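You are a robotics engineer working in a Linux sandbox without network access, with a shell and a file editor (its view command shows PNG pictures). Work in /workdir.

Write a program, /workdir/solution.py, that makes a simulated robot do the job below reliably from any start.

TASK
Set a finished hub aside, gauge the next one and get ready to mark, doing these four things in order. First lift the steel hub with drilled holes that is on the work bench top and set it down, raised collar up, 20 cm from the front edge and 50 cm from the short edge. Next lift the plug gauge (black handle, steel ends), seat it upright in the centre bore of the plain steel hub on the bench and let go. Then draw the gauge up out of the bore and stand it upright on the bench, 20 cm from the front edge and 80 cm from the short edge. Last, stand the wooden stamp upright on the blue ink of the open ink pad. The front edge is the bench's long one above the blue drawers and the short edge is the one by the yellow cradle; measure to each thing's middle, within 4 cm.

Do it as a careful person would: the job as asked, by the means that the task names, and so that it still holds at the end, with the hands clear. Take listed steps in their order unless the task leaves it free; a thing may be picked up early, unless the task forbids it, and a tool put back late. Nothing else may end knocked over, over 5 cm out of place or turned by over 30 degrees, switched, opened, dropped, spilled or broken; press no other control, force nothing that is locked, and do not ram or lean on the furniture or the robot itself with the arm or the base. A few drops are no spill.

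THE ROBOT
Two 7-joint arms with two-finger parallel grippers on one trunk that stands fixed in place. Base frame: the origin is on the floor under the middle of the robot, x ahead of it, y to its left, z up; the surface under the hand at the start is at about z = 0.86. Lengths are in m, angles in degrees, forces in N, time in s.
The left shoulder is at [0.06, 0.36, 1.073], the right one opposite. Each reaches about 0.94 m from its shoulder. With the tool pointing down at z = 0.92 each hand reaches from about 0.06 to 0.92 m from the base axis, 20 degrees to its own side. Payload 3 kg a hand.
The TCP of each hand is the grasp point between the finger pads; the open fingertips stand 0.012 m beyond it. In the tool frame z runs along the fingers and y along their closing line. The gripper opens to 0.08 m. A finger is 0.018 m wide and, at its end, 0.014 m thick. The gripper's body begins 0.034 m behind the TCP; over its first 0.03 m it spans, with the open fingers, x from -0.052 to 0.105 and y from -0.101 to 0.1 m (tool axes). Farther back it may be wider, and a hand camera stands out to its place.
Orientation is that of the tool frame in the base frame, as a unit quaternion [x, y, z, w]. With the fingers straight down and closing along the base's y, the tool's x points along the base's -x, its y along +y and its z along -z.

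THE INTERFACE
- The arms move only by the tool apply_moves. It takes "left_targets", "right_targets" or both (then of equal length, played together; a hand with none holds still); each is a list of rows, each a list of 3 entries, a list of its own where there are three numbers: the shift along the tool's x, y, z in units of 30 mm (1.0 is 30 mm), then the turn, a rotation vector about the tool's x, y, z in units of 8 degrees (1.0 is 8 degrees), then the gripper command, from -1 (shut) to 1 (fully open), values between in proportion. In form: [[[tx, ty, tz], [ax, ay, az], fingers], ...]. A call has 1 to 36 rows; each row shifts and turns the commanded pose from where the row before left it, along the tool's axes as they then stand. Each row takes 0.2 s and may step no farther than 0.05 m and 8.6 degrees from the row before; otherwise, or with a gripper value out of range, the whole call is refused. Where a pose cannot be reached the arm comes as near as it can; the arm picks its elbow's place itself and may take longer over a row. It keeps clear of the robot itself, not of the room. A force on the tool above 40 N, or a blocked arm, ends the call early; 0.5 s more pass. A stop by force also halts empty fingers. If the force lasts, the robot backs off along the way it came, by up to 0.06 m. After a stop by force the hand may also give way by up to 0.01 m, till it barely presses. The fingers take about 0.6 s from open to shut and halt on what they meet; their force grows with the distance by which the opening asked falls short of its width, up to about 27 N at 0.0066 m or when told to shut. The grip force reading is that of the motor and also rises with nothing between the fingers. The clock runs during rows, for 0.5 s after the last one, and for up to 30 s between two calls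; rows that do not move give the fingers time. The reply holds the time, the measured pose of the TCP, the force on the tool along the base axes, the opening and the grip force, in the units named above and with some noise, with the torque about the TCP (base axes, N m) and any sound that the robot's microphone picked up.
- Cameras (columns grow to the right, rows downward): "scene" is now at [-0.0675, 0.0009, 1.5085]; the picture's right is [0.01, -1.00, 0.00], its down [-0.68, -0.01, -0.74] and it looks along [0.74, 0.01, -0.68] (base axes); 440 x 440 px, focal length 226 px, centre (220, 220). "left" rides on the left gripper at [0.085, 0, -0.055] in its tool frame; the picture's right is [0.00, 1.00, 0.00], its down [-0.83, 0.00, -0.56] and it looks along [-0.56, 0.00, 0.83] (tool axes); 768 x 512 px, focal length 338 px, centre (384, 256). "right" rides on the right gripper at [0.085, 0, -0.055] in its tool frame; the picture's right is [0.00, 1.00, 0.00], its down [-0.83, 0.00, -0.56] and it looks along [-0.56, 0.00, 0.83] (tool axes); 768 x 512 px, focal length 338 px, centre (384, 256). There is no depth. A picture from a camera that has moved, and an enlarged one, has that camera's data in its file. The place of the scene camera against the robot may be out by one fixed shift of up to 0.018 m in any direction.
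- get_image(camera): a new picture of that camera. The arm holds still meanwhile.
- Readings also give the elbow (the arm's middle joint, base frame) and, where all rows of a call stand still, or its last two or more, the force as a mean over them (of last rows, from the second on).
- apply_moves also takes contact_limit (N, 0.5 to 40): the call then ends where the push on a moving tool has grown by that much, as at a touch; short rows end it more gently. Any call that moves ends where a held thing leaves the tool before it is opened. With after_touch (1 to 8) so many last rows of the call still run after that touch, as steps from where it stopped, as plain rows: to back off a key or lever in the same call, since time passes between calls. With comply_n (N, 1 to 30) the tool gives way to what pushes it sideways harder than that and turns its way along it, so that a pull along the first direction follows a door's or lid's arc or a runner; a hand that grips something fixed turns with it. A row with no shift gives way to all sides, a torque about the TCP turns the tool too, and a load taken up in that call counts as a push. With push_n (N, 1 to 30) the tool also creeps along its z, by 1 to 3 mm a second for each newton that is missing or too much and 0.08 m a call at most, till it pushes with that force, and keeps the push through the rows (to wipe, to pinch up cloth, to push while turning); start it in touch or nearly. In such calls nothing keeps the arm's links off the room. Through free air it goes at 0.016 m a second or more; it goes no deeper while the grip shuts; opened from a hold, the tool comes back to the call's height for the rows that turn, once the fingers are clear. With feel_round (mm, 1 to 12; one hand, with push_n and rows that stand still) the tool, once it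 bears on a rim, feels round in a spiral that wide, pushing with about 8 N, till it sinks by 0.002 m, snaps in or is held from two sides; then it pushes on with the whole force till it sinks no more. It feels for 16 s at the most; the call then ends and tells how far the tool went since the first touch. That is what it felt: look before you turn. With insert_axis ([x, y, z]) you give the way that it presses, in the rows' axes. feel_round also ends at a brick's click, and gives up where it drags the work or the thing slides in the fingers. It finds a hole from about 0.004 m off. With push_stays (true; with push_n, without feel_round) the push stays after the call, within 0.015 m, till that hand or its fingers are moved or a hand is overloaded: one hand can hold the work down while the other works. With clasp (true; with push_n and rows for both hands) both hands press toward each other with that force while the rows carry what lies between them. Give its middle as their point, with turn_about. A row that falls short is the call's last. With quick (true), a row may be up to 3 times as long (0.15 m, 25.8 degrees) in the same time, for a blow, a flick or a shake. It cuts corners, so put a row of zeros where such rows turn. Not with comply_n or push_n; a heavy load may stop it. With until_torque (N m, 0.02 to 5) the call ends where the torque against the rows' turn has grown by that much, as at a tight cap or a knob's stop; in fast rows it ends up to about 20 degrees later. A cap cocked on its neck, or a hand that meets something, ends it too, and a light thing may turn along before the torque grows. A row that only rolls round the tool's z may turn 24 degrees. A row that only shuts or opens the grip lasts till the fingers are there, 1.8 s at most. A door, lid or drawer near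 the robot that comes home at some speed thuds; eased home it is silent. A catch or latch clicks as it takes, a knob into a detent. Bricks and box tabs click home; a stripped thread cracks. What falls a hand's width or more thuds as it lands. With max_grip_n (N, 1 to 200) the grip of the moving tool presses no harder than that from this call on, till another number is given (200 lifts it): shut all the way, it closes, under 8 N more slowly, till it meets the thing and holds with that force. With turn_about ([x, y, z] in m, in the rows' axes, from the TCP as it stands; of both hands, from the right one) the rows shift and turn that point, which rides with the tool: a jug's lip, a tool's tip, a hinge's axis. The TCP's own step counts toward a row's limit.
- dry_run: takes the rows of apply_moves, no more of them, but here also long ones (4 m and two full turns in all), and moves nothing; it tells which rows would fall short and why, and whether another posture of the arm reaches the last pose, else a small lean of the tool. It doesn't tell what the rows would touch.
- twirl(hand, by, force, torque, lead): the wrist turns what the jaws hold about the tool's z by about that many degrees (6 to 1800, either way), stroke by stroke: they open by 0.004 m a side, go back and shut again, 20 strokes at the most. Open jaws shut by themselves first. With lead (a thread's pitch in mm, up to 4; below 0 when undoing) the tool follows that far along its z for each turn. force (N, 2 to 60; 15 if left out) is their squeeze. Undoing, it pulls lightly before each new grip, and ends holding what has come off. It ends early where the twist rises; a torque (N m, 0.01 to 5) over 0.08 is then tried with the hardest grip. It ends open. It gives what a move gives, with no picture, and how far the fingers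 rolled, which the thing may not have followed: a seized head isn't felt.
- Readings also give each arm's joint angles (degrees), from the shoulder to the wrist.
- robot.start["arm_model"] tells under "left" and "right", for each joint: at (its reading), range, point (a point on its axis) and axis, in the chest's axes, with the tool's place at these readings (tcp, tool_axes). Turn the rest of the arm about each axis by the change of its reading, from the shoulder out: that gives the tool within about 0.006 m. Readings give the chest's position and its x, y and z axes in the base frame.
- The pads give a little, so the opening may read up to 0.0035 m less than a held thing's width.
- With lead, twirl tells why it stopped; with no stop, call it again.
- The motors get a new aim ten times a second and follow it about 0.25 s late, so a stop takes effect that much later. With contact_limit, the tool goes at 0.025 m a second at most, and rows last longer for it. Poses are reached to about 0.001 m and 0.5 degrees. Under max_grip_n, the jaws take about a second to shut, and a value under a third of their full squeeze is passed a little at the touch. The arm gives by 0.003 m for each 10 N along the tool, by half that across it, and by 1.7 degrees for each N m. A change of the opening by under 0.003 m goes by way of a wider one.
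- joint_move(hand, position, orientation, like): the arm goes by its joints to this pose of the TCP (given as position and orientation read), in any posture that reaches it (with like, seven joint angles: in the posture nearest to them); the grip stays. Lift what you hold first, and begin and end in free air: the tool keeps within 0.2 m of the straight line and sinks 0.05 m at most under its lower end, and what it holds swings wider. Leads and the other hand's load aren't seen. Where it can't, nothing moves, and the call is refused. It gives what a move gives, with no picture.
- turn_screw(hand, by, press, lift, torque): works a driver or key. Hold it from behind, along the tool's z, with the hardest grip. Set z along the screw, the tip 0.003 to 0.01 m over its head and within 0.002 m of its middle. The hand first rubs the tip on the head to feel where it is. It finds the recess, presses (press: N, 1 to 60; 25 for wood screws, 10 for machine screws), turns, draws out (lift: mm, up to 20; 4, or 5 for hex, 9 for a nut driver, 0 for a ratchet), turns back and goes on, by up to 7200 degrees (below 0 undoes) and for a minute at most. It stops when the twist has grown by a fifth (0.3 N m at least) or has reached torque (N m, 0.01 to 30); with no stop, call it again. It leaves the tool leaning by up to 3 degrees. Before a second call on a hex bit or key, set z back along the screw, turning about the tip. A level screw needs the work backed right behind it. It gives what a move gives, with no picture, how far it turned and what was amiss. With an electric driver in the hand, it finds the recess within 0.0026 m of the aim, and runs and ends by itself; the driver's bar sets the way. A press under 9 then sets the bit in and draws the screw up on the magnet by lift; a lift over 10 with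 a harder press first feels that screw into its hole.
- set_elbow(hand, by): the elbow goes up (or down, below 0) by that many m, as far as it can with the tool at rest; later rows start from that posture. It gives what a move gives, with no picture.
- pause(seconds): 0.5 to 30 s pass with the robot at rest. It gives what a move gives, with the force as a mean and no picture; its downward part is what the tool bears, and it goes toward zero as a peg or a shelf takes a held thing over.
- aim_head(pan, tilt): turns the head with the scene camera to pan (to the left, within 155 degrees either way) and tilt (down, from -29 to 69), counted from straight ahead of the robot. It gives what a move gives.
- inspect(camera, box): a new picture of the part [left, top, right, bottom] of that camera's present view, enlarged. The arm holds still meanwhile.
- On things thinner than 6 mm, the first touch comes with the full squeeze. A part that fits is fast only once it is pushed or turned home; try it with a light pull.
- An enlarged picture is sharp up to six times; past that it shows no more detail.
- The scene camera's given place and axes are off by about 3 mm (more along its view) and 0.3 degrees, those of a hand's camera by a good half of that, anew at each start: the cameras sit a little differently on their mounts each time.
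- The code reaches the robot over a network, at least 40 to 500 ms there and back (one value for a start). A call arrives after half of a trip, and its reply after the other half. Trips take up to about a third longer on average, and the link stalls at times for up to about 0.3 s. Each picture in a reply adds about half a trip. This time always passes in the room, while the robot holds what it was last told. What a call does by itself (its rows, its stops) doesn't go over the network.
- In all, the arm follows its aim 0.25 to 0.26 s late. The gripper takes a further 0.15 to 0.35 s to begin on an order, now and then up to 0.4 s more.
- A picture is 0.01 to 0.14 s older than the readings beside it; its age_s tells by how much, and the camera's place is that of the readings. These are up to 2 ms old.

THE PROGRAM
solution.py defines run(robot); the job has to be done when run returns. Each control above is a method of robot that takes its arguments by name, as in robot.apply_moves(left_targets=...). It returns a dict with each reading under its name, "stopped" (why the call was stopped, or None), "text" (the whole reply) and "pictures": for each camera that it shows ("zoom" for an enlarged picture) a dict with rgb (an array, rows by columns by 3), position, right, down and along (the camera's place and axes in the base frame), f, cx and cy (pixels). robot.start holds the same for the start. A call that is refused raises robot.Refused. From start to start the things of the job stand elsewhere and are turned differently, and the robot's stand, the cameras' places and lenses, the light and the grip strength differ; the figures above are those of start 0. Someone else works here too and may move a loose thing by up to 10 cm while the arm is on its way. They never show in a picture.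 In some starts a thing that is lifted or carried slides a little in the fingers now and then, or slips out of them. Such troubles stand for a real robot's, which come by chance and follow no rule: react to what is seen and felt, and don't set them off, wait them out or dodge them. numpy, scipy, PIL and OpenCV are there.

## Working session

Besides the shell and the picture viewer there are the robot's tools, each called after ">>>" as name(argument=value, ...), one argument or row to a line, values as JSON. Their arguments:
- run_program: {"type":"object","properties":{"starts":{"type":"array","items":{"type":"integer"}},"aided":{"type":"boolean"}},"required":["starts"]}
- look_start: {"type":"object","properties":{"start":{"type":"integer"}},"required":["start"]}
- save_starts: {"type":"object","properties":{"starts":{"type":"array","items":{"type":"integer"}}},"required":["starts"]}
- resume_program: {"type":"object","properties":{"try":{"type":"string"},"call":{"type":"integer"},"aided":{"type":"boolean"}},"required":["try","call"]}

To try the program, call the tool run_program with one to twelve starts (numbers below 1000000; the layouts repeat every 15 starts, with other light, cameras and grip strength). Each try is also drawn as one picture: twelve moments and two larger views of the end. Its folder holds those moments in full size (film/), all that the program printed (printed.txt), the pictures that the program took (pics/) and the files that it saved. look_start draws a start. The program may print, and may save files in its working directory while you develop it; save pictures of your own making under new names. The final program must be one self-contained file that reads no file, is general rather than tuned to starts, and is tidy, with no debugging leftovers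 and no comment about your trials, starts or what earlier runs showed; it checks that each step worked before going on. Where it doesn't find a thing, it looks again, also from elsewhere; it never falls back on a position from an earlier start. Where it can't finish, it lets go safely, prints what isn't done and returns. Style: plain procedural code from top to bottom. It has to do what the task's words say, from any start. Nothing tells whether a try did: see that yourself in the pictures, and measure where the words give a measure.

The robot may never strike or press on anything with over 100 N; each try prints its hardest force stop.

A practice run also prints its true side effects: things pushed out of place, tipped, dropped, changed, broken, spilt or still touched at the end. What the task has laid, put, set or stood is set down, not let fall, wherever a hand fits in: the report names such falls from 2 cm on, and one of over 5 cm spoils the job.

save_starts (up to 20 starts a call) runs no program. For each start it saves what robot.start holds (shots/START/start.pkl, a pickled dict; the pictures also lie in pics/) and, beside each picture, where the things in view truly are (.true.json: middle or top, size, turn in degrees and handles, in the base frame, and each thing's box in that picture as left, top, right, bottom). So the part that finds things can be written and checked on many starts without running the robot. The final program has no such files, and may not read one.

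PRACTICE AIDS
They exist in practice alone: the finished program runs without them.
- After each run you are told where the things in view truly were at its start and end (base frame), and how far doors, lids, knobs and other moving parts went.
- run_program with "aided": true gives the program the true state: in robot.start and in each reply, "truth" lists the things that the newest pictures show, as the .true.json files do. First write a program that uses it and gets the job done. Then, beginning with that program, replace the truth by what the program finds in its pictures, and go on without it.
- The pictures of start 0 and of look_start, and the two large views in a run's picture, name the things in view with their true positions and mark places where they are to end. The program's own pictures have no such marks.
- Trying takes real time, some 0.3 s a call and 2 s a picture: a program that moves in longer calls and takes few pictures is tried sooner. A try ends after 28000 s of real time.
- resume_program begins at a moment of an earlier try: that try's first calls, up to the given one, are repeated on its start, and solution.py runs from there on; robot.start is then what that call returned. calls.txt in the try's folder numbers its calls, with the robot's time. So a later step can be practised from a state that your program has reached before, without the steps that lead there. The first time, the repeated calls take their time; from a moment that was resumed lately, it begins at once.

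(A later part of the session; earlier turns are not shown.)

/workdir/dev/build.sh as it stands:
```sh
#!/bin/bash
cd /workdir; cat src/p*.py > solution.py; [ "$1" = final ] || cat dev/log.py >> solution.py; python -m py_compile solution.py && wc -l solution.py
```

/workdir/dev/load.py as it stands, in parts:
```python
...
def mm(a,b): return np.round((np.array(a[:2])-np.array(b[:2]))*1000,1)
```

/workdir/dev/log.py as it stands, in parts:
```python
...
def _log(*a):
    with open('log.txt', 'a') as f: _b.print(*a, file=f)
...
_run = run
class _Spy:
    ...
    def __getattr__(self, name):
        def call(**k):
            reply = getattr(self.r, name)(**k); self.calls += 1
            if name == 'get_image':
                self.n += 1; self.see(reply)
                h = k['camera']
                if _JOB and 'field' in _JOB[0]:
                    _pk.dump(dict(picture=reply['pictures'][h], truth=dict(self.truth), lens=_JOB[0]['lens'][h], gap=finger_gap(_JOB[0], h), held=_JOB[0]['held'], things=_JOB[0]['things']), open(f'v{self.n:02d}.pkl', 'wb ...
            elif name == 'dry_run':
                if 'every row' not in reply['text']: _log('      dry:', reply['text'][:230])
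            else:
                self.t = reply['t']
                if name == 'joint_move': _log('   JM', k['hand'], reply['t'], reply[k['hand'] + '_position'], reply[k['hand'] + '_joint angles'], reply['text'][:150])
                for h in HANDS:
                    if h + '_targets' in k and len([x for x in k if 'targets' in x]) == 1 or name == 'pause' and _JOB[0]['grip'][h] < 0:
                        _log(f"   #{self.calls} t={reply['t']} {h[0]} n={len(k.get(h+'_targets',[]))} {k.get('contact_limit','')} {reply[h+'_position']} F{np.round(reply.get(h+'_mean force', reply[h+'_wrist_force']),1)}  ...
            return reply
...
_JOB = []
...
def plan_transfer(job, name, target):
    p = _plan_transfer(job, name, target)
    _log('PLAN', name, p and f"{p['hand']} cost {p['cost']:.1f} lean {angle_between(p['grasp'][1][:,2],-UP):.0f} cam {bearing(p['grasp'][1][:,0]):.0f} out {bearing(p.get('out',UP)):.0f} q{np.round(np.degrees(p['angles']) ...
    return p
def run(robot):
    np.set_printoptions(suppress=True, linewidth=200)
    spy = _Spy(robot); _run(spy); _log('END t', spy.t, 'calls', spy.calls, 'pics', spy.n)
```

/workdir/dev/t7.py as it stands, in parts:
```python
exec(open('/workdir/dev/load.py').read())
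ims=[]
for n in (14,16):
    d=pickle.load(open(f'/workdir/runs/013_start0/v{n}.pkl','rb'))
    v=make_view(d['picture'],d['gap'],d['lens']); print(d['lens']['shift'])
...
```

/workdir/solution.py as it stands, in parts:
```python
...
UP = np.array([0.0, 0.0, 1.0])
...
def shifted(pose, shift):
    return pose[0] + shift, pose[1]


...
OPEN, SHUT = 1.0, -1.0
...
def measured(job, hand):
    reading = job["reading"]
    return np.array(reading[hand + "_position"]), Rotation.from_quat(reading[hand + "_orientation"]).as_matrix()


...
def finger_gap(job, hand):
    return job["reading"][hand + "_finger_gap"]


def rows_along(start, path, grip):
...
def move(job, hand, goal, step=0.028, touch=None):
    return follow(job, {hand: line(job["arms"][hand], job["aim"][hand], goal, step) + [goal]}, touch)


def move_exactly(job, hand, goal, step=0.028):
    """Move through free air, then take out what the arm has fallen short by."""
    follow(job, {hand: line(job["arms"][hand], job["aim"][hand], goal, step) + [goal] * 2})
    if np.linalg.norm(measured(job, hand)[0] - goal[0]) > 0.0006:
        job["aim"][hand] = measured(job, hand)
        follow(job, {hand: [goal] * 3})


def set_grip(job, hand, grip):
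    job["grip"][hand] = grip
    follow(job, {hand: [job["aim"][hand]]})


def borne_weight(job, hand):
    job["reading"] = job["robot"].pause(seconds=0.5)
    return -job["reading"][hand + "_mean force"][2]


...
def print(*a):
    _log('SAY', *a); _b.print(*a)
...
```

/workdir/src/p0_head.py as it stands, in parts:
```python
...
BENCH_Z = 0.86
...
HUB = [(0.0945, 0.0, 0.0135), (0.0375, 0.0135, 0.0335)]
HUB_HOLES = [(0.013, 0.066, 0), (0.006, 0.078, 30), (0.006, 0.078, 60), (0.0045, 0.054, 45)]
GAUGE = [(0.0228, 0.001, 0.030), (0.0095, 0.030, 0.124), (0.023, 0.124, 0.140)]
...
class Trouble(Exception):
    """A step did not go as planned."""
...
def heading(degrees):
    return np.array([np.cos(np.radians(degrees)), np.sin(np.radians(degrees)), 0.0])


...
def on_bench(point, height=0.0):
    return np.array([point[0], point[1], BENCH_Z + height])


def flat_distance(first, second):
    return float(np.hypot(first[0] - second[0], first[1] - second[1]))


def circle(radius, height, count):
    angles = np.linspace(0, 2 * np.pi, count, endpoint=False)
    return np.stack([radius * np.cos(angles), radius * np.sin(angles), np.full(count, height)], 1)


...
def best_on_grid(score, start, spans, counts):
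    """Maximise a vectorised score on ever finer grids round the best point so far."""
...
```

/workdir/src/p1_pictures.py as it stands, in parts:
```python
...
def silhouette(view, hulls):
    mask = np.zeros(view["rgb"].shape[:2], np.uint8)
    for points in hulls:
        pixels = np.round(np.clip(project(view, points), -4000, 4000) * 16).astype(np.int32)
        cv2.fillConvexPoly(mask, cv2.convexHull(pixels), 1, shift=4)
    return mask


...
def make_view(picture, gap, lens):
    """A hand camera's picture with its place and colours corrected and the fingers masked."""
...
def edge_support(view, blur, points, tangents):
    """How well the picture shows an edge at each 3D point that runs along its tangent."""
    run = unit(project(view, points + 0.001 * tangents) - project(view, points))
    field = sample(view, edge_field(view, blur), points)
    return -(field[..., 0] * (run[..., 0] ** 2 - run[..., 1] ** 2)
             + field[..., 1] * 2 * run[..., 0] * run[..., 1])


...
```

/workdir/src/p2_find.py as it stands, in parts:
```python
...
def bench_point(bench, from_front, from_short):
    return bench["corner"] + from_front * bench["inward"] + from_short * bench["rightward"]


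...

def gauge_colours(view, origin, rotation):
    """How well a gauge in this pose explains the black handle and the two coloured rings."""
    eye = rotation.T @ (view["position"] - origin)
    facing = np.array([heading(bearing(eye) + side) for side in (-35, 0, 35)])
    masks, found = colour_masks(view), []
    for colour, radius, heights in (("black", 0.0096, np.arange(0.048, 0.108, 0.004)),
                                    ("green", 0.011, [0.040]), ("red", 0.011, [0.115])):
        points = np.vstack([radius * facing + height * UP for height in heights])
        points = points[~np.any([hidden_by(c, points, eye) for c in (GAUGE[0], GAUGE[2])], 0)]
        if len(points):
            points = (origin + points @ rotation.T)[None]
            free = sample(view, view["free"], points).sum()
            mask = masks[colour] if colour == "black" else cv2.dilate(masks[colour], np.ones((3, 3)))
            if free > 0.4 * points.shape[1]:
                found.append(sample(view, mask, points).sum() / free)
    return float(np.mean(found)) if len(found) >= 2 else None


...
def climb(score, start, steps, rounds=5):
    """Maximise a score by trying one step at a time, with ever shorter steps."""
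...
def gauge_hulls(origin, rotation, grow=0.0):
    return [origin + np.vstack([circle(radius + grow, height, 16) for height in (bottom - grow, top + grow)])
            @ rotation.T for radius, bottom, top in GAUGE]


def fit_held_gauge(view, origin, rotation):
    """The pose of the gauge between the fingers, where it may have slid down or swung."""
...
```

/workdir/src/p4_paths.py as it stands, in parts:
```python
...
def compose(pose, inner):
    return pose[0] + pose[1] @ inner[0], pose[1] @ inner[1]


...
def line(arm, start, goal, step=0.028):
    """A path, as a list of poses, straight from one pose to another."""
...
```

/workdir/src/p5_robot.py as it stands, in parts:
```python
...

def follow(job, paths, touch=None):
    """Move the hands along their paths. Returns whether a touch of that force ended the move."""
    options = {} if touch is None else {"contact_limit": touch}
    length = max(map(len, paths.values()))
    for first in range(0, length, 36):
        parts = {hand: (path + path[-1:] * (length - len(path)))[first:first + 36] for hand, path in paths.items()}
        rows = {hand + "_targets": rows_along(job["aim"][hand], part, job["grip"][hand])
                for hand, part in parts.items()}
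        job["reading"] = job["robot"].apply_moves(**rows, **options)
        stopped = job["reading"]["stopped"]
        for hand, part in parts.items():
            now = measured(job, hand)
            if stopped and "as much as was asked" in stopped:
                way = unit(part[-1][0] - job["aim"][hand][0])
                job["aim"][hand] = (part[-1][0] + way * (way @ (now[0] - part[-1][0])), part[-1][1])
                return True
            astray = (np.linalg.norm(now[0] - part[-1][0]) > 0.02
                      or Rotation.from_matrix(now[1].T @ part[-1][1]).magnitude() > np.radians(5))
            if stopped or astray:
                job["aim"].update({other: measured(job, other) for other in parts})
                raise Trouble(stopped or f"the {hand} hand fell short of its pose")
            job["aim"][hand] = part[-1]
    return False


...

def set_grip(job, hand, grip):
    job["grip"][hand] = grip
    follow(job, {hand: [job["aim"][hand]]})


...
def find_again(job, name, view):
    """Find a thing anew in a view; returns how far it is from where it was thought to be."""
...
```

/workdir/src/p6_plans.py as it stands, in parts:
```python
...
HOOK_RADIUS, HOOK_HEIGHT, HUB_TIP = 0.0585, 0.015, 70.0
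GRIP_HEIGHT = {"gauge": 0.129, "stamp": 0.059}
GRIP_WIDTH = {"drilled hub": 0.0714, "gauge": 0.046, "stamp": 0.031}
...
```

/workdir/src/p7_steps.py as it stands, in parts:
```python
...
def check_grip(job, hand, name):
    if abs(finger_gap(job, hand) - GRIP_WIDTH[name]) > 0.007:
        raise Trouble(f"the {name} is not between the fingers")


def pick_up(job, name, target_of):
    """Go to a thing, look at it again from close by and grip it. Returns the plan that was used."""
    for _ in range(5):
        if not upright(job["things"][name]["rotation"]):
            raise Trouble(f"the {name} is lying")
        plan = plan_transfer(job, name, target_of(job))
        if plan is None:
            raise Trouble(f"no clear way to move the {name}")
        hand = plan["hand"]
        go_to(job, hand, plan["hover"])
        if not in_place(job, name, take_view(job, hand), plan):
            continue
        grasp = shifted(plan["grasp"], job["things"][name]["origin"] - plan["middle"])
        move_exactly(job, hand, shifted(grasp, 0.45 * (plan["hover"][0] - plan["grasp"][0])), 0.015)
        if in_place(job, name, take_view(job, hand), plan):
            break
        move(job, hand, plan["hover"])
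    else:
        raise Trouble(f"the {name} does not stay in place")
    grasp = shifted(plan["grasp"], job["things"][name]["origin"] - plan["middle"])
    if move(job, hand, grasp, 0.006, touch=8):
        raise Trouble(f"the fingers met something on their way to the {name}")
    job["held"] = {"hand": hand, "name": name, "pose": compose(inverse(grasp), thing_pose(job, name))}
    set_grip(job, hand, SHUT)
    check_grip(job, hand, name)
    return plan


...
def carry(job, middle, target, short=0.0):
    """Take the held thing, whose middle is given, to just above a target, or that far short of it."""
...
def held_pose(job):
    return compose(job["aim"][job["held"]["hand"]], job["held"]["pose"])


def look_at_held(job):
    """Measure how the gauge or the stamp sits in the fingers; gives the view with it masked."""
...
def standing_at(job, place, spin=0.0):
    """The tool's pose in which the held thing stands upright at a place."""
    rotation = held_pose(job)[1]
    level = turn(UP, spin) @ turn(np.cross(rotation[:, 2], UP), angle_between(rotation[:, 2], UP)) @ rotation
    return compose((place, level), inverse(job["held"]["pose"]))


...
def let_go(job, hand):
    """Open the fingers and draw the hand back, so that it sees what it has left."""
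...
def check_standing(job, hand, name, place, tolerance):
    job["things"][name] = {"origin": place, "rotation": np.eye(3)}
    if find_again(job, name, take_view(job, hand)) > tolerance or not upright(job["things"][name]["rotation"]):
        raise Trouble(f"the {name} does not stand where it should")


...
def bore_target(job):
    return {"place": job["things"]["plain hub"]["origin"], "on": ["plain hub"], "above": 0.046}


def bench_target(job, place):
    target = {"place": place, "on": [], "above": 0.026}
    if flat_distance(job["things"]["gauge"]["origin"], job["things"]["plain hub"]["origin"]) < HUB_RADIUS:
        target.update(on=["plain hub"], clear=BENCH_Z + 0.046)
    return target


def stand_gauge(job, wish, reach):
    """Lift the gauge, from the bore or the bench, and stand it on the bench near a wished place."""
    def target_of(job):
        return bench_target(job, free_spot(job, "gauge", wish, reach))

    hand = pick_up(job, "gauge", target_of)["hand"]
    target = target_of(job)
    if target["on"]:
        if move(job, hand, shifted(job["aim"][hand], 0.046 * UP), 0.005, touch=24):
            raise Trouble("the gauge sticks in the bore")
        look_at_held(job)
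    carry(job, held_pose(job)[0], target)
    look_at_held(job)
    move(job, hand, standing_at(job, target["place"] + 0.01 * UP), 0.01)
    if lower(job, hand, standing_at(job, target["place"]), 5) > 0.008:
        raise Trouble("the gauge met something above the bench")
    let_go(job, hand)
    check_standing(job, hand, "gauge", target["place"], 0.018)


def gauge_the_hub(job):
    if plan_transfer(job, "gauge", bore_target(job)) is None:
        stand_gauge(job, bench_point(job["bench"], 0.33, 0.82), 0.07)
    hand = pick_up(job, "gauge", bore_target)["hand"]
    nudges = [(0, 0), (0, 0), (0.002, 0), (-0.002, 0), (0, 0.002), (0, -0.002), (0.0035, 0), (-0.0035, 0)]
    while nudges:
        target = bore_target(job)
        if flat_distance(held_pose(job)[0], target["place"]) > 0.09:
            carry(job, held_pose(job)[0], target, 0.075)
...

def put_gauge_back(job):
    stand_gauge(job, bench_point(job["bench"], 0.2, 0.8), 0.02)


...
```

View /workdir/dev/a.png

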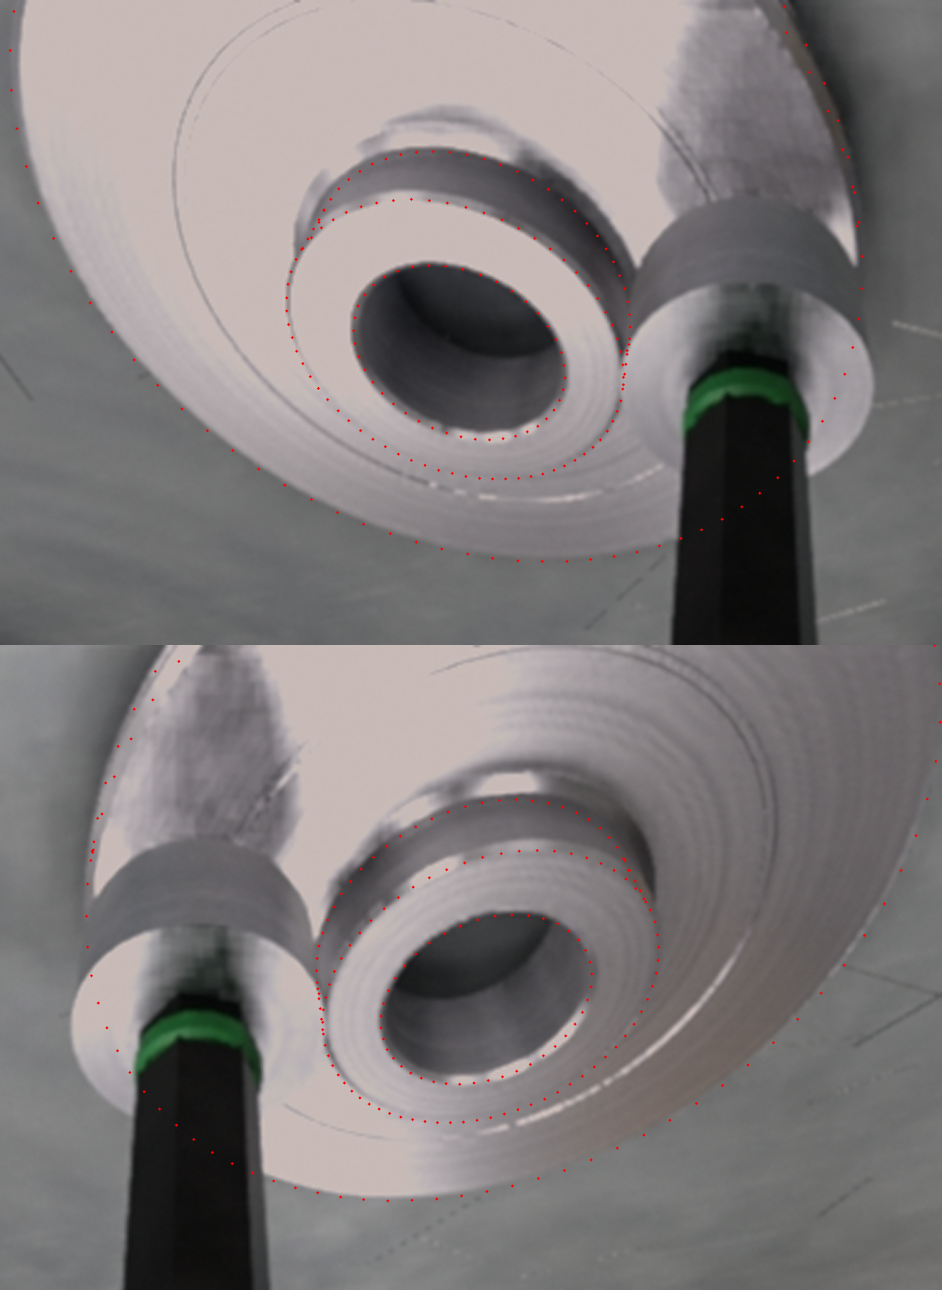

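```bash
cd /workdir && cat > dev/exp1.py <<'E'

def run(robot):
    np.set_printoptions(suppress=True, precision=4, linewidth=200)
    job = {"robot": robot, "reading": robot.start, "held": None, "things": {}, "grip": {"left": SHUT, "right": OPEN}}
    job["arms"] = {"left": {"points": [np.array([0.06, 0.36, 1.07])], "middle_spin": 0.0}}
    h = "left"
    job["aim"] = {h: measured(job, h)}
    R = job["aim"][h][1]
    bore = np.array([0.6525, -0.0840, 0.86])
    def state(tag):
        r = job["reading"]; p = measured(job, h)
        print(tag, 't', r['t'], np.round((p[0] - bore - (0, 0, .130)) * 1000, 1), 'rot', np.round(Rotation.from_matrix(p[1] @ R.T).as_rotvec(degrees=True), 1), 'F', r.get(h + '_mean force', r[h + '_wrist_force']), (r['stopped'] or '')[:230])
    def tr():
        for t in robot.get_image(camera=h).get('truth', []):
            if t['name'] in ('bore plug gauge', 'plain steel hub'): print('     ', t['name'], t['centre'], t['tilt'])
    for off in [(0, 0), (-2.5, 0), (2.5, 0), (0, 2.5), (0, -2.5), (-3, -2)]:
        print('== off', off)
        move_exactly(job, h, (bore + (off[0] / 1000, off[1] / 1000, 0.130 + 0.037), R), 0.012)
        down = (job["aim"][h][1].T @ -UP).tolist()
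        job["reading"] = robot.apply_moves(left_targets=[[[0, 0, 0], [0, 0, 0], SHUT]] * 10, push_n=10, feel_round=4, insert_axis=down)
        state('feel'); 
        if off == (0, 0): print(job["reading"]["text"][:600])
        tr()
        job["aim"][h] = measured(job, h)
        if job["aim"][h][0][2] < 0.995:
            set_grip(job, h, 0.4); move_exactly(job, h, (bore + (0, 0, 0.130), R)); set_grip(job, h, SHUT)
        print(move(job, h, (np.array([*job["aim"][h][0][:2], 1.035]), R), 0.005, touch=24)); state('up')
E
cat src/p[0-6]*.py dev/exp1.py > solution.py
```

```text
(no output)
```

>>> resume_program(
  try="013_start0",
  call=50,
  aided=true,
)

```text
start 0: the program crashed; ended at 156 s after 9 calls; force stops 0; side effects: none; picture: runs/014_start0/film.png
truly, at the start (base frame, m): drilled steel hub middle [0.75, 0.333, 0.877], turned 69.0 degrees; work bench top [0.69, -0.25, 0.86], turned -90.0 degrees; bore plug gauge middle [0.824, 0.102, 0.93], turned 59.0 degrees; hub bore top [0.653, -0.084, 0.86], turned 131.0 degrees; rubber stamp middle [0.468, -0.107, 0.899], turned 14.0 degrees; ink pad top [0.493, -0.527, 0.874], turned -48.0 degrees; plain steel hub middle [0.653, -0.084, 0.877], turned 171.0 degrees; ink pad middle [0.52, -0.503, 0.868], turned -48.0 degrees; left bench drawer middle [0.441, 0.25, 0.731], slid to 0.0 (shut 0.0, open 0.34); small spray bottle trigger middle [0.911, 0.02, 1.04], turned to -0.0 degrees (shut 0.0, open 20.0)
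truly, at the end (base frame, m): drilled steel hub middle [0.471, 0.32, 0.877], turned 69.0 degrees; work bench top [0.69, -0.25, 0.86], turned -90.0 degrees; bore plug gauge middle [0.652, -0.081, 0.93], turned 63.0 degrees; hub bore top [0.651, -0.081, 0.86], turned 131.0 degrees; rubber stamp middle [0.468, -0.107, 0.899], turned 14.0 degrees; ink pad top [0.493, -0.527, 0.874], turned -48.0 degrees; plain steel hub middle [0.651, -0.081, 0.877], turned 171.0 degrees; small spray bottle trigger middle [0.911, 0.02, 1.04], turned to -0.0 degrees (shut 0.0, open 20.0); small spray bottle middle [0.94, 0.01, 0.972], turned -20.0 degrees; bolt middle [0.98, -0.26, 0.883], turned -2.0 degrees; ink pad middle [0.52, -0.503, 0.868], turned -48.0 degrees; bolt middle [0.98, -0.29, 0.883], turned 0.0 degrees; steel parts dish middle [0.98, -0.29, 0.881], turned -90.0 degrees; bolt middle [0.98, -0.32, 0.883], turned 2.0 degrees; feeder index button middle [0.675, -0.645, 0.93], slid to -0.0 (shut 0.0, open 0.004)
truly, parts that move: left bench drawer slides from 0 (shut) to 340 (open) mm: 0 at the start, 0 to 0 on the way, 0 at the end; small spray bottle trigger turns from 0 (shut) to 20 (open) degrees: -0 at the start, -0 to -0 on the way, -0 at the end; feeder index button slides from 0 (shut) to 4 (open) mm: -0 at the start, -0 to -0 on the way, -0 at the end
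== off (0, 0)
feel t 145.9 [-1.   3.8  0.9] rot [ 0.6 -0.6  2.9] F [-0.12, -0.54, -1.07] 
t: 145.9
left_position: [0.6515, -0.0802, 0.9909]
left_orientation: [0.135, 0.974, -0.021, 0.179]
left_wrist_force: [1.4, -1.7, 0.3]
left_mean force: [-0.12, -0.54, -1.07]
left_moment: [-0.29, -0.07, 0.07]
left_finger_gap: 0.0461
left_grip_force: 27.1
left_joint angles: [5.3, 35.6, 39.2, 93.7, -43.1, 44.5, 47.6]
left_elbow: [0.2902, 0.2836, 1.2932]
right_position: [0.3797, -0.5607, 1.251]
right_orientation: [0.001, 1.0, 0.001, 0.002]
right_wrist_force: [0.5, 0.0, -0.1]
right_mean force: [-0.02, -0.05, -0.03]
right_moment: [-0.01, 0.0, -0.03]
right_finger_gap: 0.0798
right_grip_force: 0.0
right
      bore plug gauge [0.651, -0.08, 0.93] 0
      plain steel hub [0.652, -0.08, 0.877] 0
Traceback (most recent call last):
  File "solution.py", line 1222, in run
    print(move(job, h, (np.array([*job["aim"][h][0][:2], 1.035]), R), 0.005, touch=24)); state('up')
          ~~~~^^^^^^^^^^^^^^^^^^^^^^^^^^^^^^^^^^^^^^^^^^^^^^^^^^^^^^^^^^^^^^^^^^^^^^^^
  File "solution.py", line 963, in move
    return follow(job, {hand: line(job["arms"][hand], job["aim"][hand], goal, step) + [goal]}, touch)
  File "solution.py", line 957, in follow
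    raise Trouble(stopped or f"the {hand} hand fell short of its pose")
<run_path>.Trouble: stopped in row 9 (left hand): the held thing left the tool; the commanded pose is now the measured one
```

```bash
cd /workdir && cat > dev/exp1.py <<'E'

def run(robot):
    np.set_printoptions(suppress=True, precision=4, linewidth=200)
    job = {"robot": robot, "reading": robot.start, "held": None, "things": {}, "grip": {"left": SHUT, "right": OPEN}}
    job["arms"] = {"left": {"points": [np.array([0.06, 0.36, 1.07])], "middle_spin": 0.0}}
    h = "left"
    job["aim"] = {h: measured(job, h)}
    R = job["aim"][h][1]
    bore = np.array([0.6525, -0.0840, 0.86])
    def state(tag):
        r = job["reading"]; p = measured(job, h)
        print(' ', tag, r['t'], np.round((p[0] - bore - (0, 0, .130)) * 1000, 1), 'rot', np.round(Rotation.from_matrix(p[1] @ R.T).as_rotvec(degrees=True), 1), 'F', r.get(h + '_mean force', r[h + '_wrist_force']), (r['stopped'] or '')[:70])
    def tr():
        print('     ', [(t['centre'], t['tilt']) for t in robot.get_image(camera=h).get('truth', []) if t['name'] in ('bore plug gauge', 'plain steel hub')])
    def raw(dz, n, **k):
        p = job['aim'][h]
        rows = rows_along(p, [shifted(p, dz * (i + 1) / n * UP) for i in range(n)], SHUT)
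        job['reading'] = robot.apply_moves(left_targets=rows, **k); job['aim'][h] = measured(job, h)
    for off in [(0, 0), (-1.5, 0), (1.5, 0), (0, 1.5), (0, -1.5)]:
        print('== off', off)
        move_exactly(job, h, (bore + (off[0] / 1000, off[1] / 1000, 0.130 + 0.037), R), 0.012)
        raw(-0.042, 21, comply_n=1, contact_limit=12); state('in')
        tr()
        borne_weight(job, h); state('pause')
        raw(0.045 - (job['aim'][h][0][2] - 0.99), 18, comply_n=1, contact_limit=22); state('up')
        if finger_gap(job, h) < 0.04: break
E
cat src/p[0-6]*.py dev/exp1.py > solution.py
```

```text
(no output)
```

>>> resume_program(
  try="013_start0",
  call=50,
  aided=true,
)

```text
start 0: the program ran to its end; ended at 181 s after 29 calls; force stops 0; side effects: plug gauge is still touched; picture: runs/015_start0/film.png
truly, at the start (base frame, m): drilled steel hub middle [0.75, 0.333, 0.877], turned 69.0 degrees; work bench top [0.69, -0.25, 0.86], turned -90.0 degrees; bore plug gauge middle [0.824, 0.102, 0.93], turned 59.0 degrees; hub bore top [0.653, -0.084, 0.86], turned 131.0 degrees; rubber stamp middle [0.468, -0.107, 0.899], turned 14.0 degrees; ink pad top [0.493, -0.527, 0.874], turned -48.0 degrees; plain steel hub middle [0.653, -0.084, 0.877], turned 171.0 degrees; ink pad middle [0.52, -0.503, 0.868], turned -48.0 degrees; left bench drawer middle [0.441, 0.25, 0.731], slid to 0.0 (shut 0.0, open 0.34); small spray bottle trigger middle [0.911, 0.02, 1.04], turned to -0.0 degrees (shut 0.0, open 20.0)
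truly, at the end (base frame, m): drilled steel hub middle [0.471, 0.32, 0.877], turned 69.0 degrees; work bench top [0.69, -0.25, 0.86], turned -90.0 degrees; bore plug gauge middle [0.655, -0.086, 0.967], turned 59.0 degrees; hub bore top [0.653, -0.084, 0.86], turned 131.0 degrees; rubber stamp middle [0.468, -0.107, 0.899], turned 14.0 degrees; ink pad top [0.493, -0.527, 0.874], turned -48.0 degrees; plain steel hub middle [0.653, -0.084, 0.877], turned 171.0 degrees; small spray bottle trigger middle [0.911, 0.02, 1.04], turned to -0.0 degrees (shut 0.0, open 20.0); small spray bottle middle [0.94, 0.01, 0.972], turned -20.0 degrees; bolt middle [0.98, -0.26, 0.883], turned -2.0 degrees; bolt middle [0.98, -0.29, 0.883], turned 0.0 degrees; ink pad middle [0.52, -0.503, 0.868], turned -48.0 degrees; steel parts dish middle [0.98, -0.29, 0.881], turned -90.0 degrees; bolt middle [0.98, -0.32, 0.883], turned 2.0 degrees; feeder index button middle [0.675, -0.645, 0.93], slid to -0.0 (shut 0.0, open 0.004)
truly, parts that move: left bench drawer slides from 0 (shut) to 340 (open) mm: 0 at the start, 0 to 0 on the way, 0 at the end; small spray bottle trigger turns from 0 (shut) to 20 (open) degrees: -0 at the start, -0 to -0 on the way, -0 at the end; feeder index button slides from 0 (shut) to 4 (open) mm: -0 at the start, -0 to -0 on the way, -0 at the end
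== off (0, 0)
  in 131.0 [1.  0.1 0.9] rot [ 0.1 -0.   0.1] F [-0.7, 0.4, -5.0] stopped in row 21 (left hand): the force on the tool changed by as muc
      [([0.653, -0.084, 0.93], 0), ([0.653, -0.084, 0.877], 0)]
  pause 132.4 [1.1 0.  0.9] rot [ 0.1 -0.   0.1] F [-0.68, 0.53, -5.87] 
  up 136.6 [ 2.1 -0.4 44.9] rot [-0.   0.   0.1] F [-0.4, -0.7, -7.7] 
== off (-1.5, 0)
  in 140.7 [-1.9 -0.4 34.9] rot [ 0.1 -0.1  0.1] F [0.3, -0.3, -4.0] stopped in row 6 (left hand): the force on the tool changed by as much
      [([0.651, -0.084, 0.964], 0), ([0.653, -0.084, 0.877], 0)]
  pause 142.1 [-1.6 -0.4 34.9] rot [ 0.1 -0.1  0. ] F [-0.21, 0.01, -5.68] 
  up 146.3 [-0.3 -1.  37.3] rot [ 0.  -0.6  0.1] F [0.2, -0.9, -7.9] 
== off (1.5, 0)
  in 152.5 [ 0.9 -0.1  0.9] rot [-0.  -0.1  0.1] F [-1.9, -1.8, -3.9] stopped in row 21 (left hand): the force on the tool changed by as muc
      [([0.653, -0.084, 0.93], 0), ([0.653, -0.084, 0.877], 0)]
  pause 153.8 [ 1.  -0.2  0.9] rot [ 0.1 -0.1  0.1] F [-1.02, 0.3, -5.95] 
  up 158.1 [ 1.8 -0.3 44.7] rot [0. 0. 0.] F [0.7, -1.2, -8.1] 
== off (0, 1.5)
  in 165.5 [ 0.8 -0.2  0.9] rot [0.1 0.  0. ] F [0.5, -0.5, -3.8] stopped in row 21 (left hand): the force on the tool changed by as muc
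      [([0.653, -0.084, 0.93], 0), ([0.653, -0.084, 0.877], 0)]
  pause 166.8 [ 0.8 -0.2  0.9] rot [0.1 0.  0. ] F [-0.8, 0.08, -5.85] 
  up 171.0 [ 1.6 -0.6 44.9] rot [0.1 0.  0. ] F [0.2, 0.1, -7.8] 
== off (0, -1.5)
  in 175.1 [ 0.  -1.9 34.9] rot [-0.  -0.1  0.1] F [-0.2, 0.7, -3.8] stopped in row 6 (left hand): the force on the tool changed by as much
      [([0.652, -0.086, 0.964], 0), ([0.653, -0.084, 0.877], 0)]
  pause 176.4 [ 0.1 -1.9 34.8] rot [-0.   0.   0.1] F [-0.33, 0.06, -5.75] 
  up 180.7 [ 1.8 -2.1 37.5] rot [-0.  -0.7  0.1] F [-0.6, 0.0, -8.5]
```

```bash
cd /workdir && cat > dev/t8.py <<'E'
exec(open('/workdir/dev/load.py').read())
def fit_bore(view, origin, pairs):
    ring = circle(1.0, 0.0, 72); tangents = np.cross(UP, ring)
    def score(places):
        places = np.column_stack([places, np.full(len(places), BENCH_Z)])[:, None]
        return sum(w*np.max([edge_support(view, 0.8, places + radius * ring + height * UP, tangents) for radius, height in pair], 0).mean(1) for w,pair in pairs)
    return best_on_grid(score, origin[:2], (0.003, 0.003), (13, 7))
V=[]
for n in (14,16,18,20,22,24,26):
    d=pickle.load(open(f'/workdir/runs/013_start0/v{n}.pkl','rb'))
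    v=make_view(d['picture'],d['gap'],d['lens']); pose,_=fit_held_gauge(v,*compose(v['pose'],d['held']['pose']))
    v=make_view(d['picture'],d['gap'],d['lens']); v['free']*=1-cv2.dilate(silhouette(v,gauge_hulls(*pose)),np.ones((9,9)))
    V.append((v,on_bench(d['truth']['plain steel hub'][0])))
def pairs(x):
    rb,cb,rc,cc,rf,cf,H,h=x/1000
    return [(1,[(rb+cb,H),(rb,H-cb)]),(1,[(rc-cc,H),(rc,H-cc)]),(1,[(rf-cf,h),(rf,h-cf)])]
def total(x): return np.mean([fit_bore(v,c,pairs(x))[1] for v,c in V[:4]])
x0=np.array([23,1.5,38,1.5,95,1.5,34,14.])
print(total(x0),[mm(fit_bore(v,c,pairs(x0))[0],(0.6530,-0.0841)) for v,c in V])
x,val=climb(total,x0,[.5]*8,2); print(x,val,[mm(fit_bore(v,c,pairs(x))[0],(0.6530,-0.0841)) for v,c in V])
E
time python dev/t8.py
```

```text
1.4257887367439057 [array([-0.8,  0.9]), array([-1.3,  0.3]), array([-2. ,  1.1]), array([-1.7,  1.1]), array([-2. ,  0.4]), array([-2. ,  1.1]), array([-2. ,  0.6])]
[23.    1.25 38.    1.5  95.    2.   32.5  13.  ] 1.4783193218903068 [array([-0.2, -0.1]), array([-0.5,  0.6]), array([-1.5,  0.1]), array([-1.2,  0.3]), array([-1.2,  0.8]), array([-1.5,  0.1]), array([-1. ,  1.1])]
real	0m18.846s
user	0m16.313s
sys	0m2.862s
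```

```bash
cd /workdir && python - <<'E'
s=open('dev/t8.py').read()
s=s[:s.index("def total")]
s=s.replace("places = np.column_stack([places, np.full(len(places), BENCH_Z)])[:, None]","places = places[:,None]").replace("origin[:2], (0.003, 0.003), (13, 7)","origin, (0.003, 0.003,0.003), (11, 7,5)")
s+="""
for x0 in ([23,1.5,38,1.5,95,1.5,34,14.],[23,1.5,38,1.5,95,2,34,14.],[23,1.5,38,2,95,2,34,14.]):
    print([np.round((fit_bore(v,c,pairs(np.array(x0)))[0]-(0.6530,-0.0841,0.86))*1000,1) for v,c in V])
"""
open('dev/t8.py','w').write(s)
E
time python dev/t8.py; python - <<'E'
import json,glob
for t in json.load(open(glob.glob('/workdir/shots/0/pics/*scene.true.json')[0])):
    if 'hub' in t['name'] or 'gauge' in t['name'] or 'stamp' in t['name'] or 'ink' in t['name']: print(t)
E
```

```text
[array([ 0. , -0.3, -1.8]), array([ 0.3,  0.8, -2.2]), array([-1.2, -0.1, -1.8]), array([-0.8, -0.2, -2. ]), array([-0.4,  1.2, -2.4]), array([-1.2, -0.2, -1.8]), array([-0.7,  1.2, -1.8])]
[array([-0.3,  0.1, -1.2]), array([-0.7,  0.4, -1. ]), array([-1.6,  0.3, -1.1]), array([-1.2,  0.2, -1.3]), array([-0.9,  0.9, -1.7]), array([-1.5,  0.1, -1.3]), array([-1.6,  0.7, -0.6])]
[array([-0.6,  0.4, -0.6]), array([-0.6,  0.4, -1. ]), array([-1.9,  0.8, -0.4]), array([-1.6,  0.9, -0.4]), array([-1.4,  0.7, -1.1]), array([-1.6,  0.2, -0.9]), array([-1.5,  0.8, -0.7])]
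real	0m12.810s
user	0m9.498s
sys	0m3.689s
Traceback (most recent call last):
  File "<stdin>", line 3, in <module>
TypeError: string indices must be integers, not 'str'
```

```bash
cd /workdir && python - <<'E'
p='src/p2_find.py'; s=open(p).read()
s=s.replace('''def gauge_colours(view''','''def fit_bore(view, origin):
    """A hub's exact place in a close view; of each chamfer, whichever edge shows is used."""
    ring = circle(1.0, 0.0, 72)

    def score(places):
        return sum(np.max([edge_support(view, 0.8, places[:, None] + radius * ring + height * UP, np.cross(UP, ring))
                           for radius, height in chamfer], 0).mean(1) for chamfer in HUB_CHAMFERS)

    return on_bench(best_on_grid(score, origin, [0.003] * 3, (11, 7, 5))[0])


def gauge_colours(view''',1)
open(p,'w').write(s)
p='src/p0_head.py'; s=open(p).read()
s=s.replace('''HUB_HOLES =''','''HUB_CHAMFERS = [((0.0245, 0.034), (0.023, 0.0325)), ((0.0365, 0.034), (0.038, 0.0325)),
                ((0.0932, 0.014), (0.095, 0.0122))]
HUB_HOLES =''',1)
open(p,'w').write(s)

p='src/p5_robot.py'; s=open(p).read()
old=s[s.index("def follow("):s.index("def set_grip")]
new='''def follow(job, paths, touch=None, yielding=False):
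    """Move the hands along their paths. Returns whether a touch of that force ended the move."""
    options = {} if touch is None else {"contact_limit": touch}
    if yielding:
        options["comply_n"] = 1
    length = max(map(len, paths.values()))
    for first in range(0, length, 36):
        parts = {hand: (path + path[-1:] * (length - len(path)))[first:first + 36] for hand, path in paths.items()}
        rows = {hand + "_targets": rows_along(job["aim"][hand], part, job["grip"][hand])
                for hand, part in parts.items()}
        job["reading"] = job["robot"].apply_moves(**rows, **options)
        stopped = job["reading"]["stopped"]
        reached = {hand: measured(job, hand) for hand in parts}
        goals = {hand: part[-1] for hand, part in parts.items()}
        astray = any(np.linalg.norm(reached[hand][0] - goal[0]) > 0.02
                     or Rotation.from_matrix(reached[hand][1].T @ goal[1]).magnitude() > np.radians(5)
                     for hand, goal in goals.items())
        job["aim"].update(reached if stopped or astray or yielding else goals)
        if stopped and "as much as was asked" in stopped:
            return True
        if stopped or astray:
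            raise Trouble(stopped or "a hand fell short of its pose")
    return False


def move(job, hand, goal, step=0.028, touch=None):
    return follow(job, {hand: line(job["arms"][hand], job["aim"][hand], goal, step) + [goal]}, touch)


def move_exactly(job, hand, goal, step=0.028, touch=None):
    """Move from where the hand is measured to be, which takes out what it has fallen short by."""
    job["aim"][hand] = measured(job, hand)
    return move(job, hand, goal, step, touch)


def slide(job, hand, rise, touch):
    """Move straight up or down, giving way sideways so that a plug does not bind in its bore."""
    steps = np.linspace(0, rise, max(int(abs(rise) / 0.002), 1) + 1)[1:]
    return follow(job, {hand: [shifted(job["aim"][hand], step * UP) for step in steps]}, touch, yielding=True)


'''
s=s.replace(old,new)
open(p,'w').write(s)

p='src/p7_steps.py'; s=open(p).read()
s=s.replace("""    if move(job, hand, grasp, 0.006, touch=8):
""","""    if move_exactly(job, hand, grasp, 0.006, touch=8):
""")
old=s[s.index("def gauge_the_hub"):s.index("def put_gauge_back")]
new='''def look_at_bore(job, hand):
    """Hold the gauge beside the plain hub's collar and measure both. Returns the bore's place."""
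    for _ in range(4):
        target = bore_target(job)
        if flat_distance(held_pose(job)[0], target["place"]) > 0.09:
            carry(job, held_pose(job)[0], target, 0.075)
        side, fingers = job["aim"][hand][1][:, 1], job["aim"][hand][1][:, 2]
        aside = 0.066 * side * np.sign(side @ (held_pose(job)[0] - target["place"]))
        place = target["place"] + target["above"] * UP + aside - 0.065 * fingers * (1, 1, 0)
        move(job, hand, standing_at(job, place), 0.012)
        view = look_at_held(job)
        if find_again(job, "plain hub", view) < 0.03:
            return fit_bore(view, job["things"]["plain hub"]["origin"])
    raise Trouble("the plain hub does not stay in place")


def try_bore(job, hand, place):
    """Lower the gauge into the bore, taken to be at that place. Returns whether it is seated."""
    for height in (0.041, 0.038):
        if move_exactly(job, hand, standing_at(job, place + height * UP), 0.012, touch=4):
            return False
    for force in (10, 14, 18):
        slide(job, hand, BENCH_Z - 0.006 - held_pose(job)[0][2], force)
        if not 0.004 < held_pose(job)[0][2] - BENCH_Z < 0.029:
            break
    else:
        look_at_held(job)
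    return held_pose(job)[0][2] < BENCH_Z + 0.004


def draw_up(job, hand):
    """Raise the gauge out of the bore, or off its rim, until it hangs clear of the collar."""
    for _ in range(4):
        if held_pose(job)[0][2] > BENCH_Z + 0.031:
            move(job, hand, standing_at(job, on_bench(held_pose(job)[0], OVER_COLLAR)), 0.006)
            return
        slide(job, hand, BENCH_Z + OVER_COLLAR - held_pose(job)[0][2], 20)
        check_grip(job, hand, "gauge")
        look_at_held(job)
    raise Trouble("the gauge sticks in the bore")


def gauge_the_hub(job):
    if plan_transfer(job, "gauge", bore_target(job)) is None:
        stand_gauge(job, bench_point(job["bench"], 0.33, 0.82), 0.07)
    hand = pick_up(job, "gauge", bore_target)["hand"]
    for radius, first in ((0.002, 0), (0.002, 60), (0.0036, 30), (0.0036, 90)):
        bore = look_at_bore(job, hand)
        draw_up(job, hand)
        for nudge in [np.zeros(3)] + [radius * heading(first + way) for way in (0, 120, 240)]:
            if try_bore(job, hand, bore + nudge):
                let_go(job, hand)
                check_standing(job, hand, "gauge", bore, 0.008)
                return
            draw_up(job, hand)
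    raise Trouble("the gauge does not go into the bore")


'''
s=s.replace(old,new)
s=s.replace('''        if move(job, hand, shifted(job["aim"][hand], 0.046 * UP), 0.005, touch=24):
            raise Trouble("the gauge sticks in the bore")
        look_at_held(job)
''','''        draw_up(job, hand)
''')
s=s.replace('"above": 0.046}','"above": OVER_COLLAR}').replace("clear=BENCH_Z + 0.046","clear=BENCH_Z + OVER_COLLAR")
open(p,'w').write(s)
p='src/p6_plans.py'; s=open(p).read()
s=s.replace("GRIP_HEIGHT = {","OVER_COLLAR = 0.047\nGRIP_HEIGHT = {")
open(p,'w').write(s)
p='dev/log.py'; s=open(p).read()
s=s.replace("""{reply[h+'_position']} F""","""{np.round(np.array(reply[h+'_position'])*1000,1)} F""").replace(""" M{reply[h+'_moment']} gap {reply[h+'_finger_gap']} {reply[h+'_grip_force']} q{np.round(reply[h+'_joint angles']).astype(int)} {(reply['stopped'] or '')[:90]}\"""",""" gap {reply[h+'_finger_gap']*1000:.1f} {_short(reply['stopped'])}\"""")
s=s.replace("_JOB = []\n","""_JOB = []
def _short(t): return '' if not t else 'TOUCH' + t.split()[3] if 'as much as was asked' in t else 'STOP ' + t[:110]
_fit_bore = fit_bore
def fit_bore(view, origin):
    b = _fit_bore(view, origin); tr = _JOB[0]['robot'].truth.get('plain steel hub')
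    _log('  BORE', np.round(b * 1000, 1), 'err', np.round((b[:2] - tr[0][:2]) * 1000, 1) if tr else ''); return b
""")
s=s.replace("spy = _Spy(robot); _run(spy);","spy = _Spy(robot); t0 = _time.process_time(); _run(spy); _log('CPU', round(_time.process_time() - t0));")
open(p,'w').write(s)
E
dev/build.sh
```

```text
1592 solution.py
```

>>> run_program(
  starts=[0,1,2],
  aided=true,
)

```text
start 0: the program ran to its end; ended at 310 s after 124 calls; force stops 1, the hardest at 40 N; side effects: none; picture: runs/016_start0/film.png
truly, at the start (base frame, m): drilled steel hub middle [0.75, 0.333, 0.877], turned 69.0 degrees; work bench top [0.69, -0.25, 0.86], turned -90.0 degrees; bore plug gauge middle [0.824, 0.102, 0.93], turned 59.0 degrees; hub bore top [0.653, -0.084, 0.86], turned 131.0 degrees; rubber stamp middle [0.468, -0.107, 0.899], turned 14.0 degrees; ink pad top [0.493, -0.527, 0.874], turned -48.0 degrees; plain steel hub middle [0.653, -0.084, 0.877], turned 171.0 degrees; ink pad middle [0.52, -0.503, 0.868], turned -48.0 degrees; left bench drawer middle [0.441, 0.25, 0.731], slid to 0.0 (shut 0.0, open 0.34); small spray bottle trigger middle [0.911, 0.02, 1.04], turned to -0.0 degrees (shut 0.0, open 20.0)
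truly, at the end (base frame, m): drilled steel hub middle [0.472, 0.321, 0.877], turned 68.0 degrees; work bench top [0.69, -0.25, 0.86], turned -90.0 degrees; bore plug gauge middle [0.471, 0.021, 0.93], turned 59.0 degrees; hub bore top [0.653, -0.084, 0.86], turned 131.0 degrees; rubber stamp middle [0.487, -0.525, 0.913], turned -51.0 degrees; ink pad top [0.493, -0.527, 0.874], turned -48.0 degrees; ink pad middle [0.52, -0.503, 0.868], turned -48.0 degrees; feeder index button middle [0.675, -0.645, 0.93], slid to -0.0 (shut 0.0, open 0.004)
truly, parts that move: left bench drawer slides from 0 (shut) to 340 (open) mm: 0 at the start, 0 to 0 on the way, 0 at the end; small spray bottle trigger turns from 0 (shut) to 20 (open) degrees: -0 at the start, -0 to -0 on the way, -0 at the end; feeder index button slides from 0 (shut) to 4 (open) mm: -0 at the start, -0 to -0 on the way, -0 at the end; right bench drawer slides from 0 (shut) to 340 (open) mm: 0 at the start, 0 to 0 on the way, 0 at the end; mark button slides from 0 (shut) to 4 (open) mm: -0 at the start, -0 to -0 on the way, -0 at the end; reset button slides from 0 (shut) to 4 (open) mm: -0 at the start, -0 to -0 on the way, -0 at the end; fixture clamp switch turns from 0 (shut) to 90 (open) degrees: 0 at the start, 0 to 0 on the way, 0 at the end; main switch turns from 0 (shut) to 90 (open) degrees: 90 at the start, 90 to 90 on the way, 90 at the end
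Trying to set the drilled hub aside: stopped in row 25 (left hand): the force on the tool passed its limit at 40 N (the readings are from after the stop); the commanded pose is now the measured one
All four steps are done.

start 1: the program ran to its end; ended at 439 s after 144 calls; force stops 4, the hardest at 49 N; side effects: none; picture: runs/016_start1/film.png
truly, at the start (base frame, m): drilled steel hub middle [0.736, 0.253, 0.877], turned -172.0 degrees; work bench top [0.79, -0.3, 0.86], turned -90.0 degrees; bore plug gauge middle [0.786, 0.044, 0.93], turned -93.0 degrees; hub bore top [0.753, -0.224, 0.86], turned 64.0 degrees; rubber stamp middle [0.555, -0.226, 0.899], turned 116.0 degrees; ink pad top [0.496, -0.422, 0.874], turned -21.0 degrees; ink pad middle [0.509, -0.388, 0.868], turned -21.0 degrees; plain steel hub middle [0.753, -0.224, 0.877], turned 104.0 degrees; left bench drawer middle [0.541, 0.2, 0.731], slid to 0.0 (shut 0.0, open 0.34)
truly, at the end (base frame, m): drilled steel hub middle [0.574, 0.258, 0.877], turned -173.0 degrees; work bench top [0.79, -0.3, 0.86], turned -90.0 degrees; bore plug gauge middle [0.786, 0.044, 0.93], turned -93.0 degrees; hub bore top [0.753, -0.224, 0.86], turned 64.0 degrees; rubber stamp middle [0.555, -0.226, 0.899], turned 116.0 degrees; ink pad top [0.496, -0.422, 0.874], turned -21.0 degrees; ink pad middle [0.509, -0.388, 0.868], turned -21.0 degrees
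truly, parts that move: left bench drawer slides from 0 (shut) to 340 (open) mm: 0 at the start, 0 to 0 on the way, 0 at the end; small spray bottle trigger turns from 0 (shut) to 20 (open) degrees: -0 at the start, -0 to -0 on the way, -0 at the end
Trying to set the drilled hub aside: stopped in row 23 (left hand): the force on the tool passed its limit at 40 N (the readings are from after the stop); the commanded pose is now the measured one
Trying to set the drilled hub aside: stopped in row 17 (left hand): the held thing left the tool; the commanded pose is now the measured one
While setting down: stopped in row 15 (left hand): the force on the tool passed its limit at 45 N (the readings are from after the stop); the commanded pose is now the measured one
Trying to set the drilled hub aside: stopped in row 27 (left hand): the force on the tool passed its limit at 40 N (the readings are from after the stop); the commanded pose is now the measured one
Trying to set the drilled hub aside: the fingers met something on their way to the drilled hub
Trying to set the drilled hub aside: stopped in row 27 (left hand): the held thing left the tool; the commanded pose is now the measured one
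While setting down: stopped in row 18 (left hand): the force on the tool passed its limit at 49 N (the readings are from after the stop); the commanded pose is now the measured one
Not done: set the drilled hub aside; seat the gauge in the plain hub; stand the gauge on the bench; stand the stamp on the ink

start 2: the program ran to its end; ended at 350 s after 127 calls; force stops 0; side effects: none; picture: runs/016_start2/film.png
truly, at the start (base frame, m): drilled steel hub middle [0.657, 0.223, 0.877], turned 36.0 degrees; work bench top [0.64, -0.25, 0.86], turned -90.0 degrees; bore plug gauge middle [0.888, -0.098, 0.93], turned -170.0 degrees; hub bore top [0.653, -0.14, 0.86], turned 16.0 degrees; rubber stamp middle [0.338, -0.24, 0.899], turned -26.0 degrees; ink pad top [0.356, -0.374, 0.874], turned -121.0 degrees; small spray bottle trigger middle [0.861, 0.02, 1.04], turned to -0.0 degrees (shut 0.0, open 20.0); plain steel hub middle [0.653, -0.14, 0.877], turned 56.0 degrees; ink pad middle [0.387, -0.392, 0.868], turned -121.0 degrees; small spray bottle middle [0.89, 0.01, 0.972], turned -20.0 degrees; wire brush middle [0.89, 0.27, 0.88], turned -87.0 degrees
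truly, at the end (base frame, m): drilled steel hub middle [0.419, 0.318, 0.877], turned 37.0 degrees; work bench top [0.64, -0.25, 0.86], turned -90.0 degrees; bore plug gauge middle [0.674, -0.21, 0.944], turned -170.0 degrees; hub bore top [0.653, -0.14, 0.86], turned 16.0 degrees; rubber stamp middle [0.338, -0.24, 0.899], turned -26.0 degrees; ink pad top [0.356, -0.374, 0.874], turned -121.0 degrees; feeder index button middle [0.625, -0.645, 0.93], slid to -0.0 (shut 0.0, open 0.004); ink pad middle [0.387, -0.392, 0.868], turned -121.0 degrees; mark button middle [0.625, -0.718, 0.93], slid to -0.0 (shut 0.0, open 0.004)
truly, parts that move: small spray bottle trigger turns from 0 (shut) to 20 (open) degrees: -0 at the start, -0 to -0 on the way, -0 at the end; feeder index button slides from 0 (shut) to 4 (open) mm: -0 at the start, -0 to -0 on the way, -0 at the end; mark button slides from 0 (shut) to 4 (open) mm: -0 at the start, -0 to -0 on the way, -0 at the end; left bench drawer slides from 0 (shut) to 340 (open) mm: 0 at the start, 0 to 0 on the way, 0 at the end
Trying to seat the gauge in the plain hub: the plain hub is not in sight where it was
Trying to seat the gauge in the plain hub: the gauge is not in sight where it was
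Trying to seat the gauge in the plain hub: the gauge is not in sight where it was
Trying to seat the gauge in the plain hub: the gauge is not in sight where it was
Trying to seat the gauge in the plain hub: the gauge is not in sight where it was
Not done: seat the gauge in the plain hub; stand the gauge on the bench; stand the stamp on the ink
```

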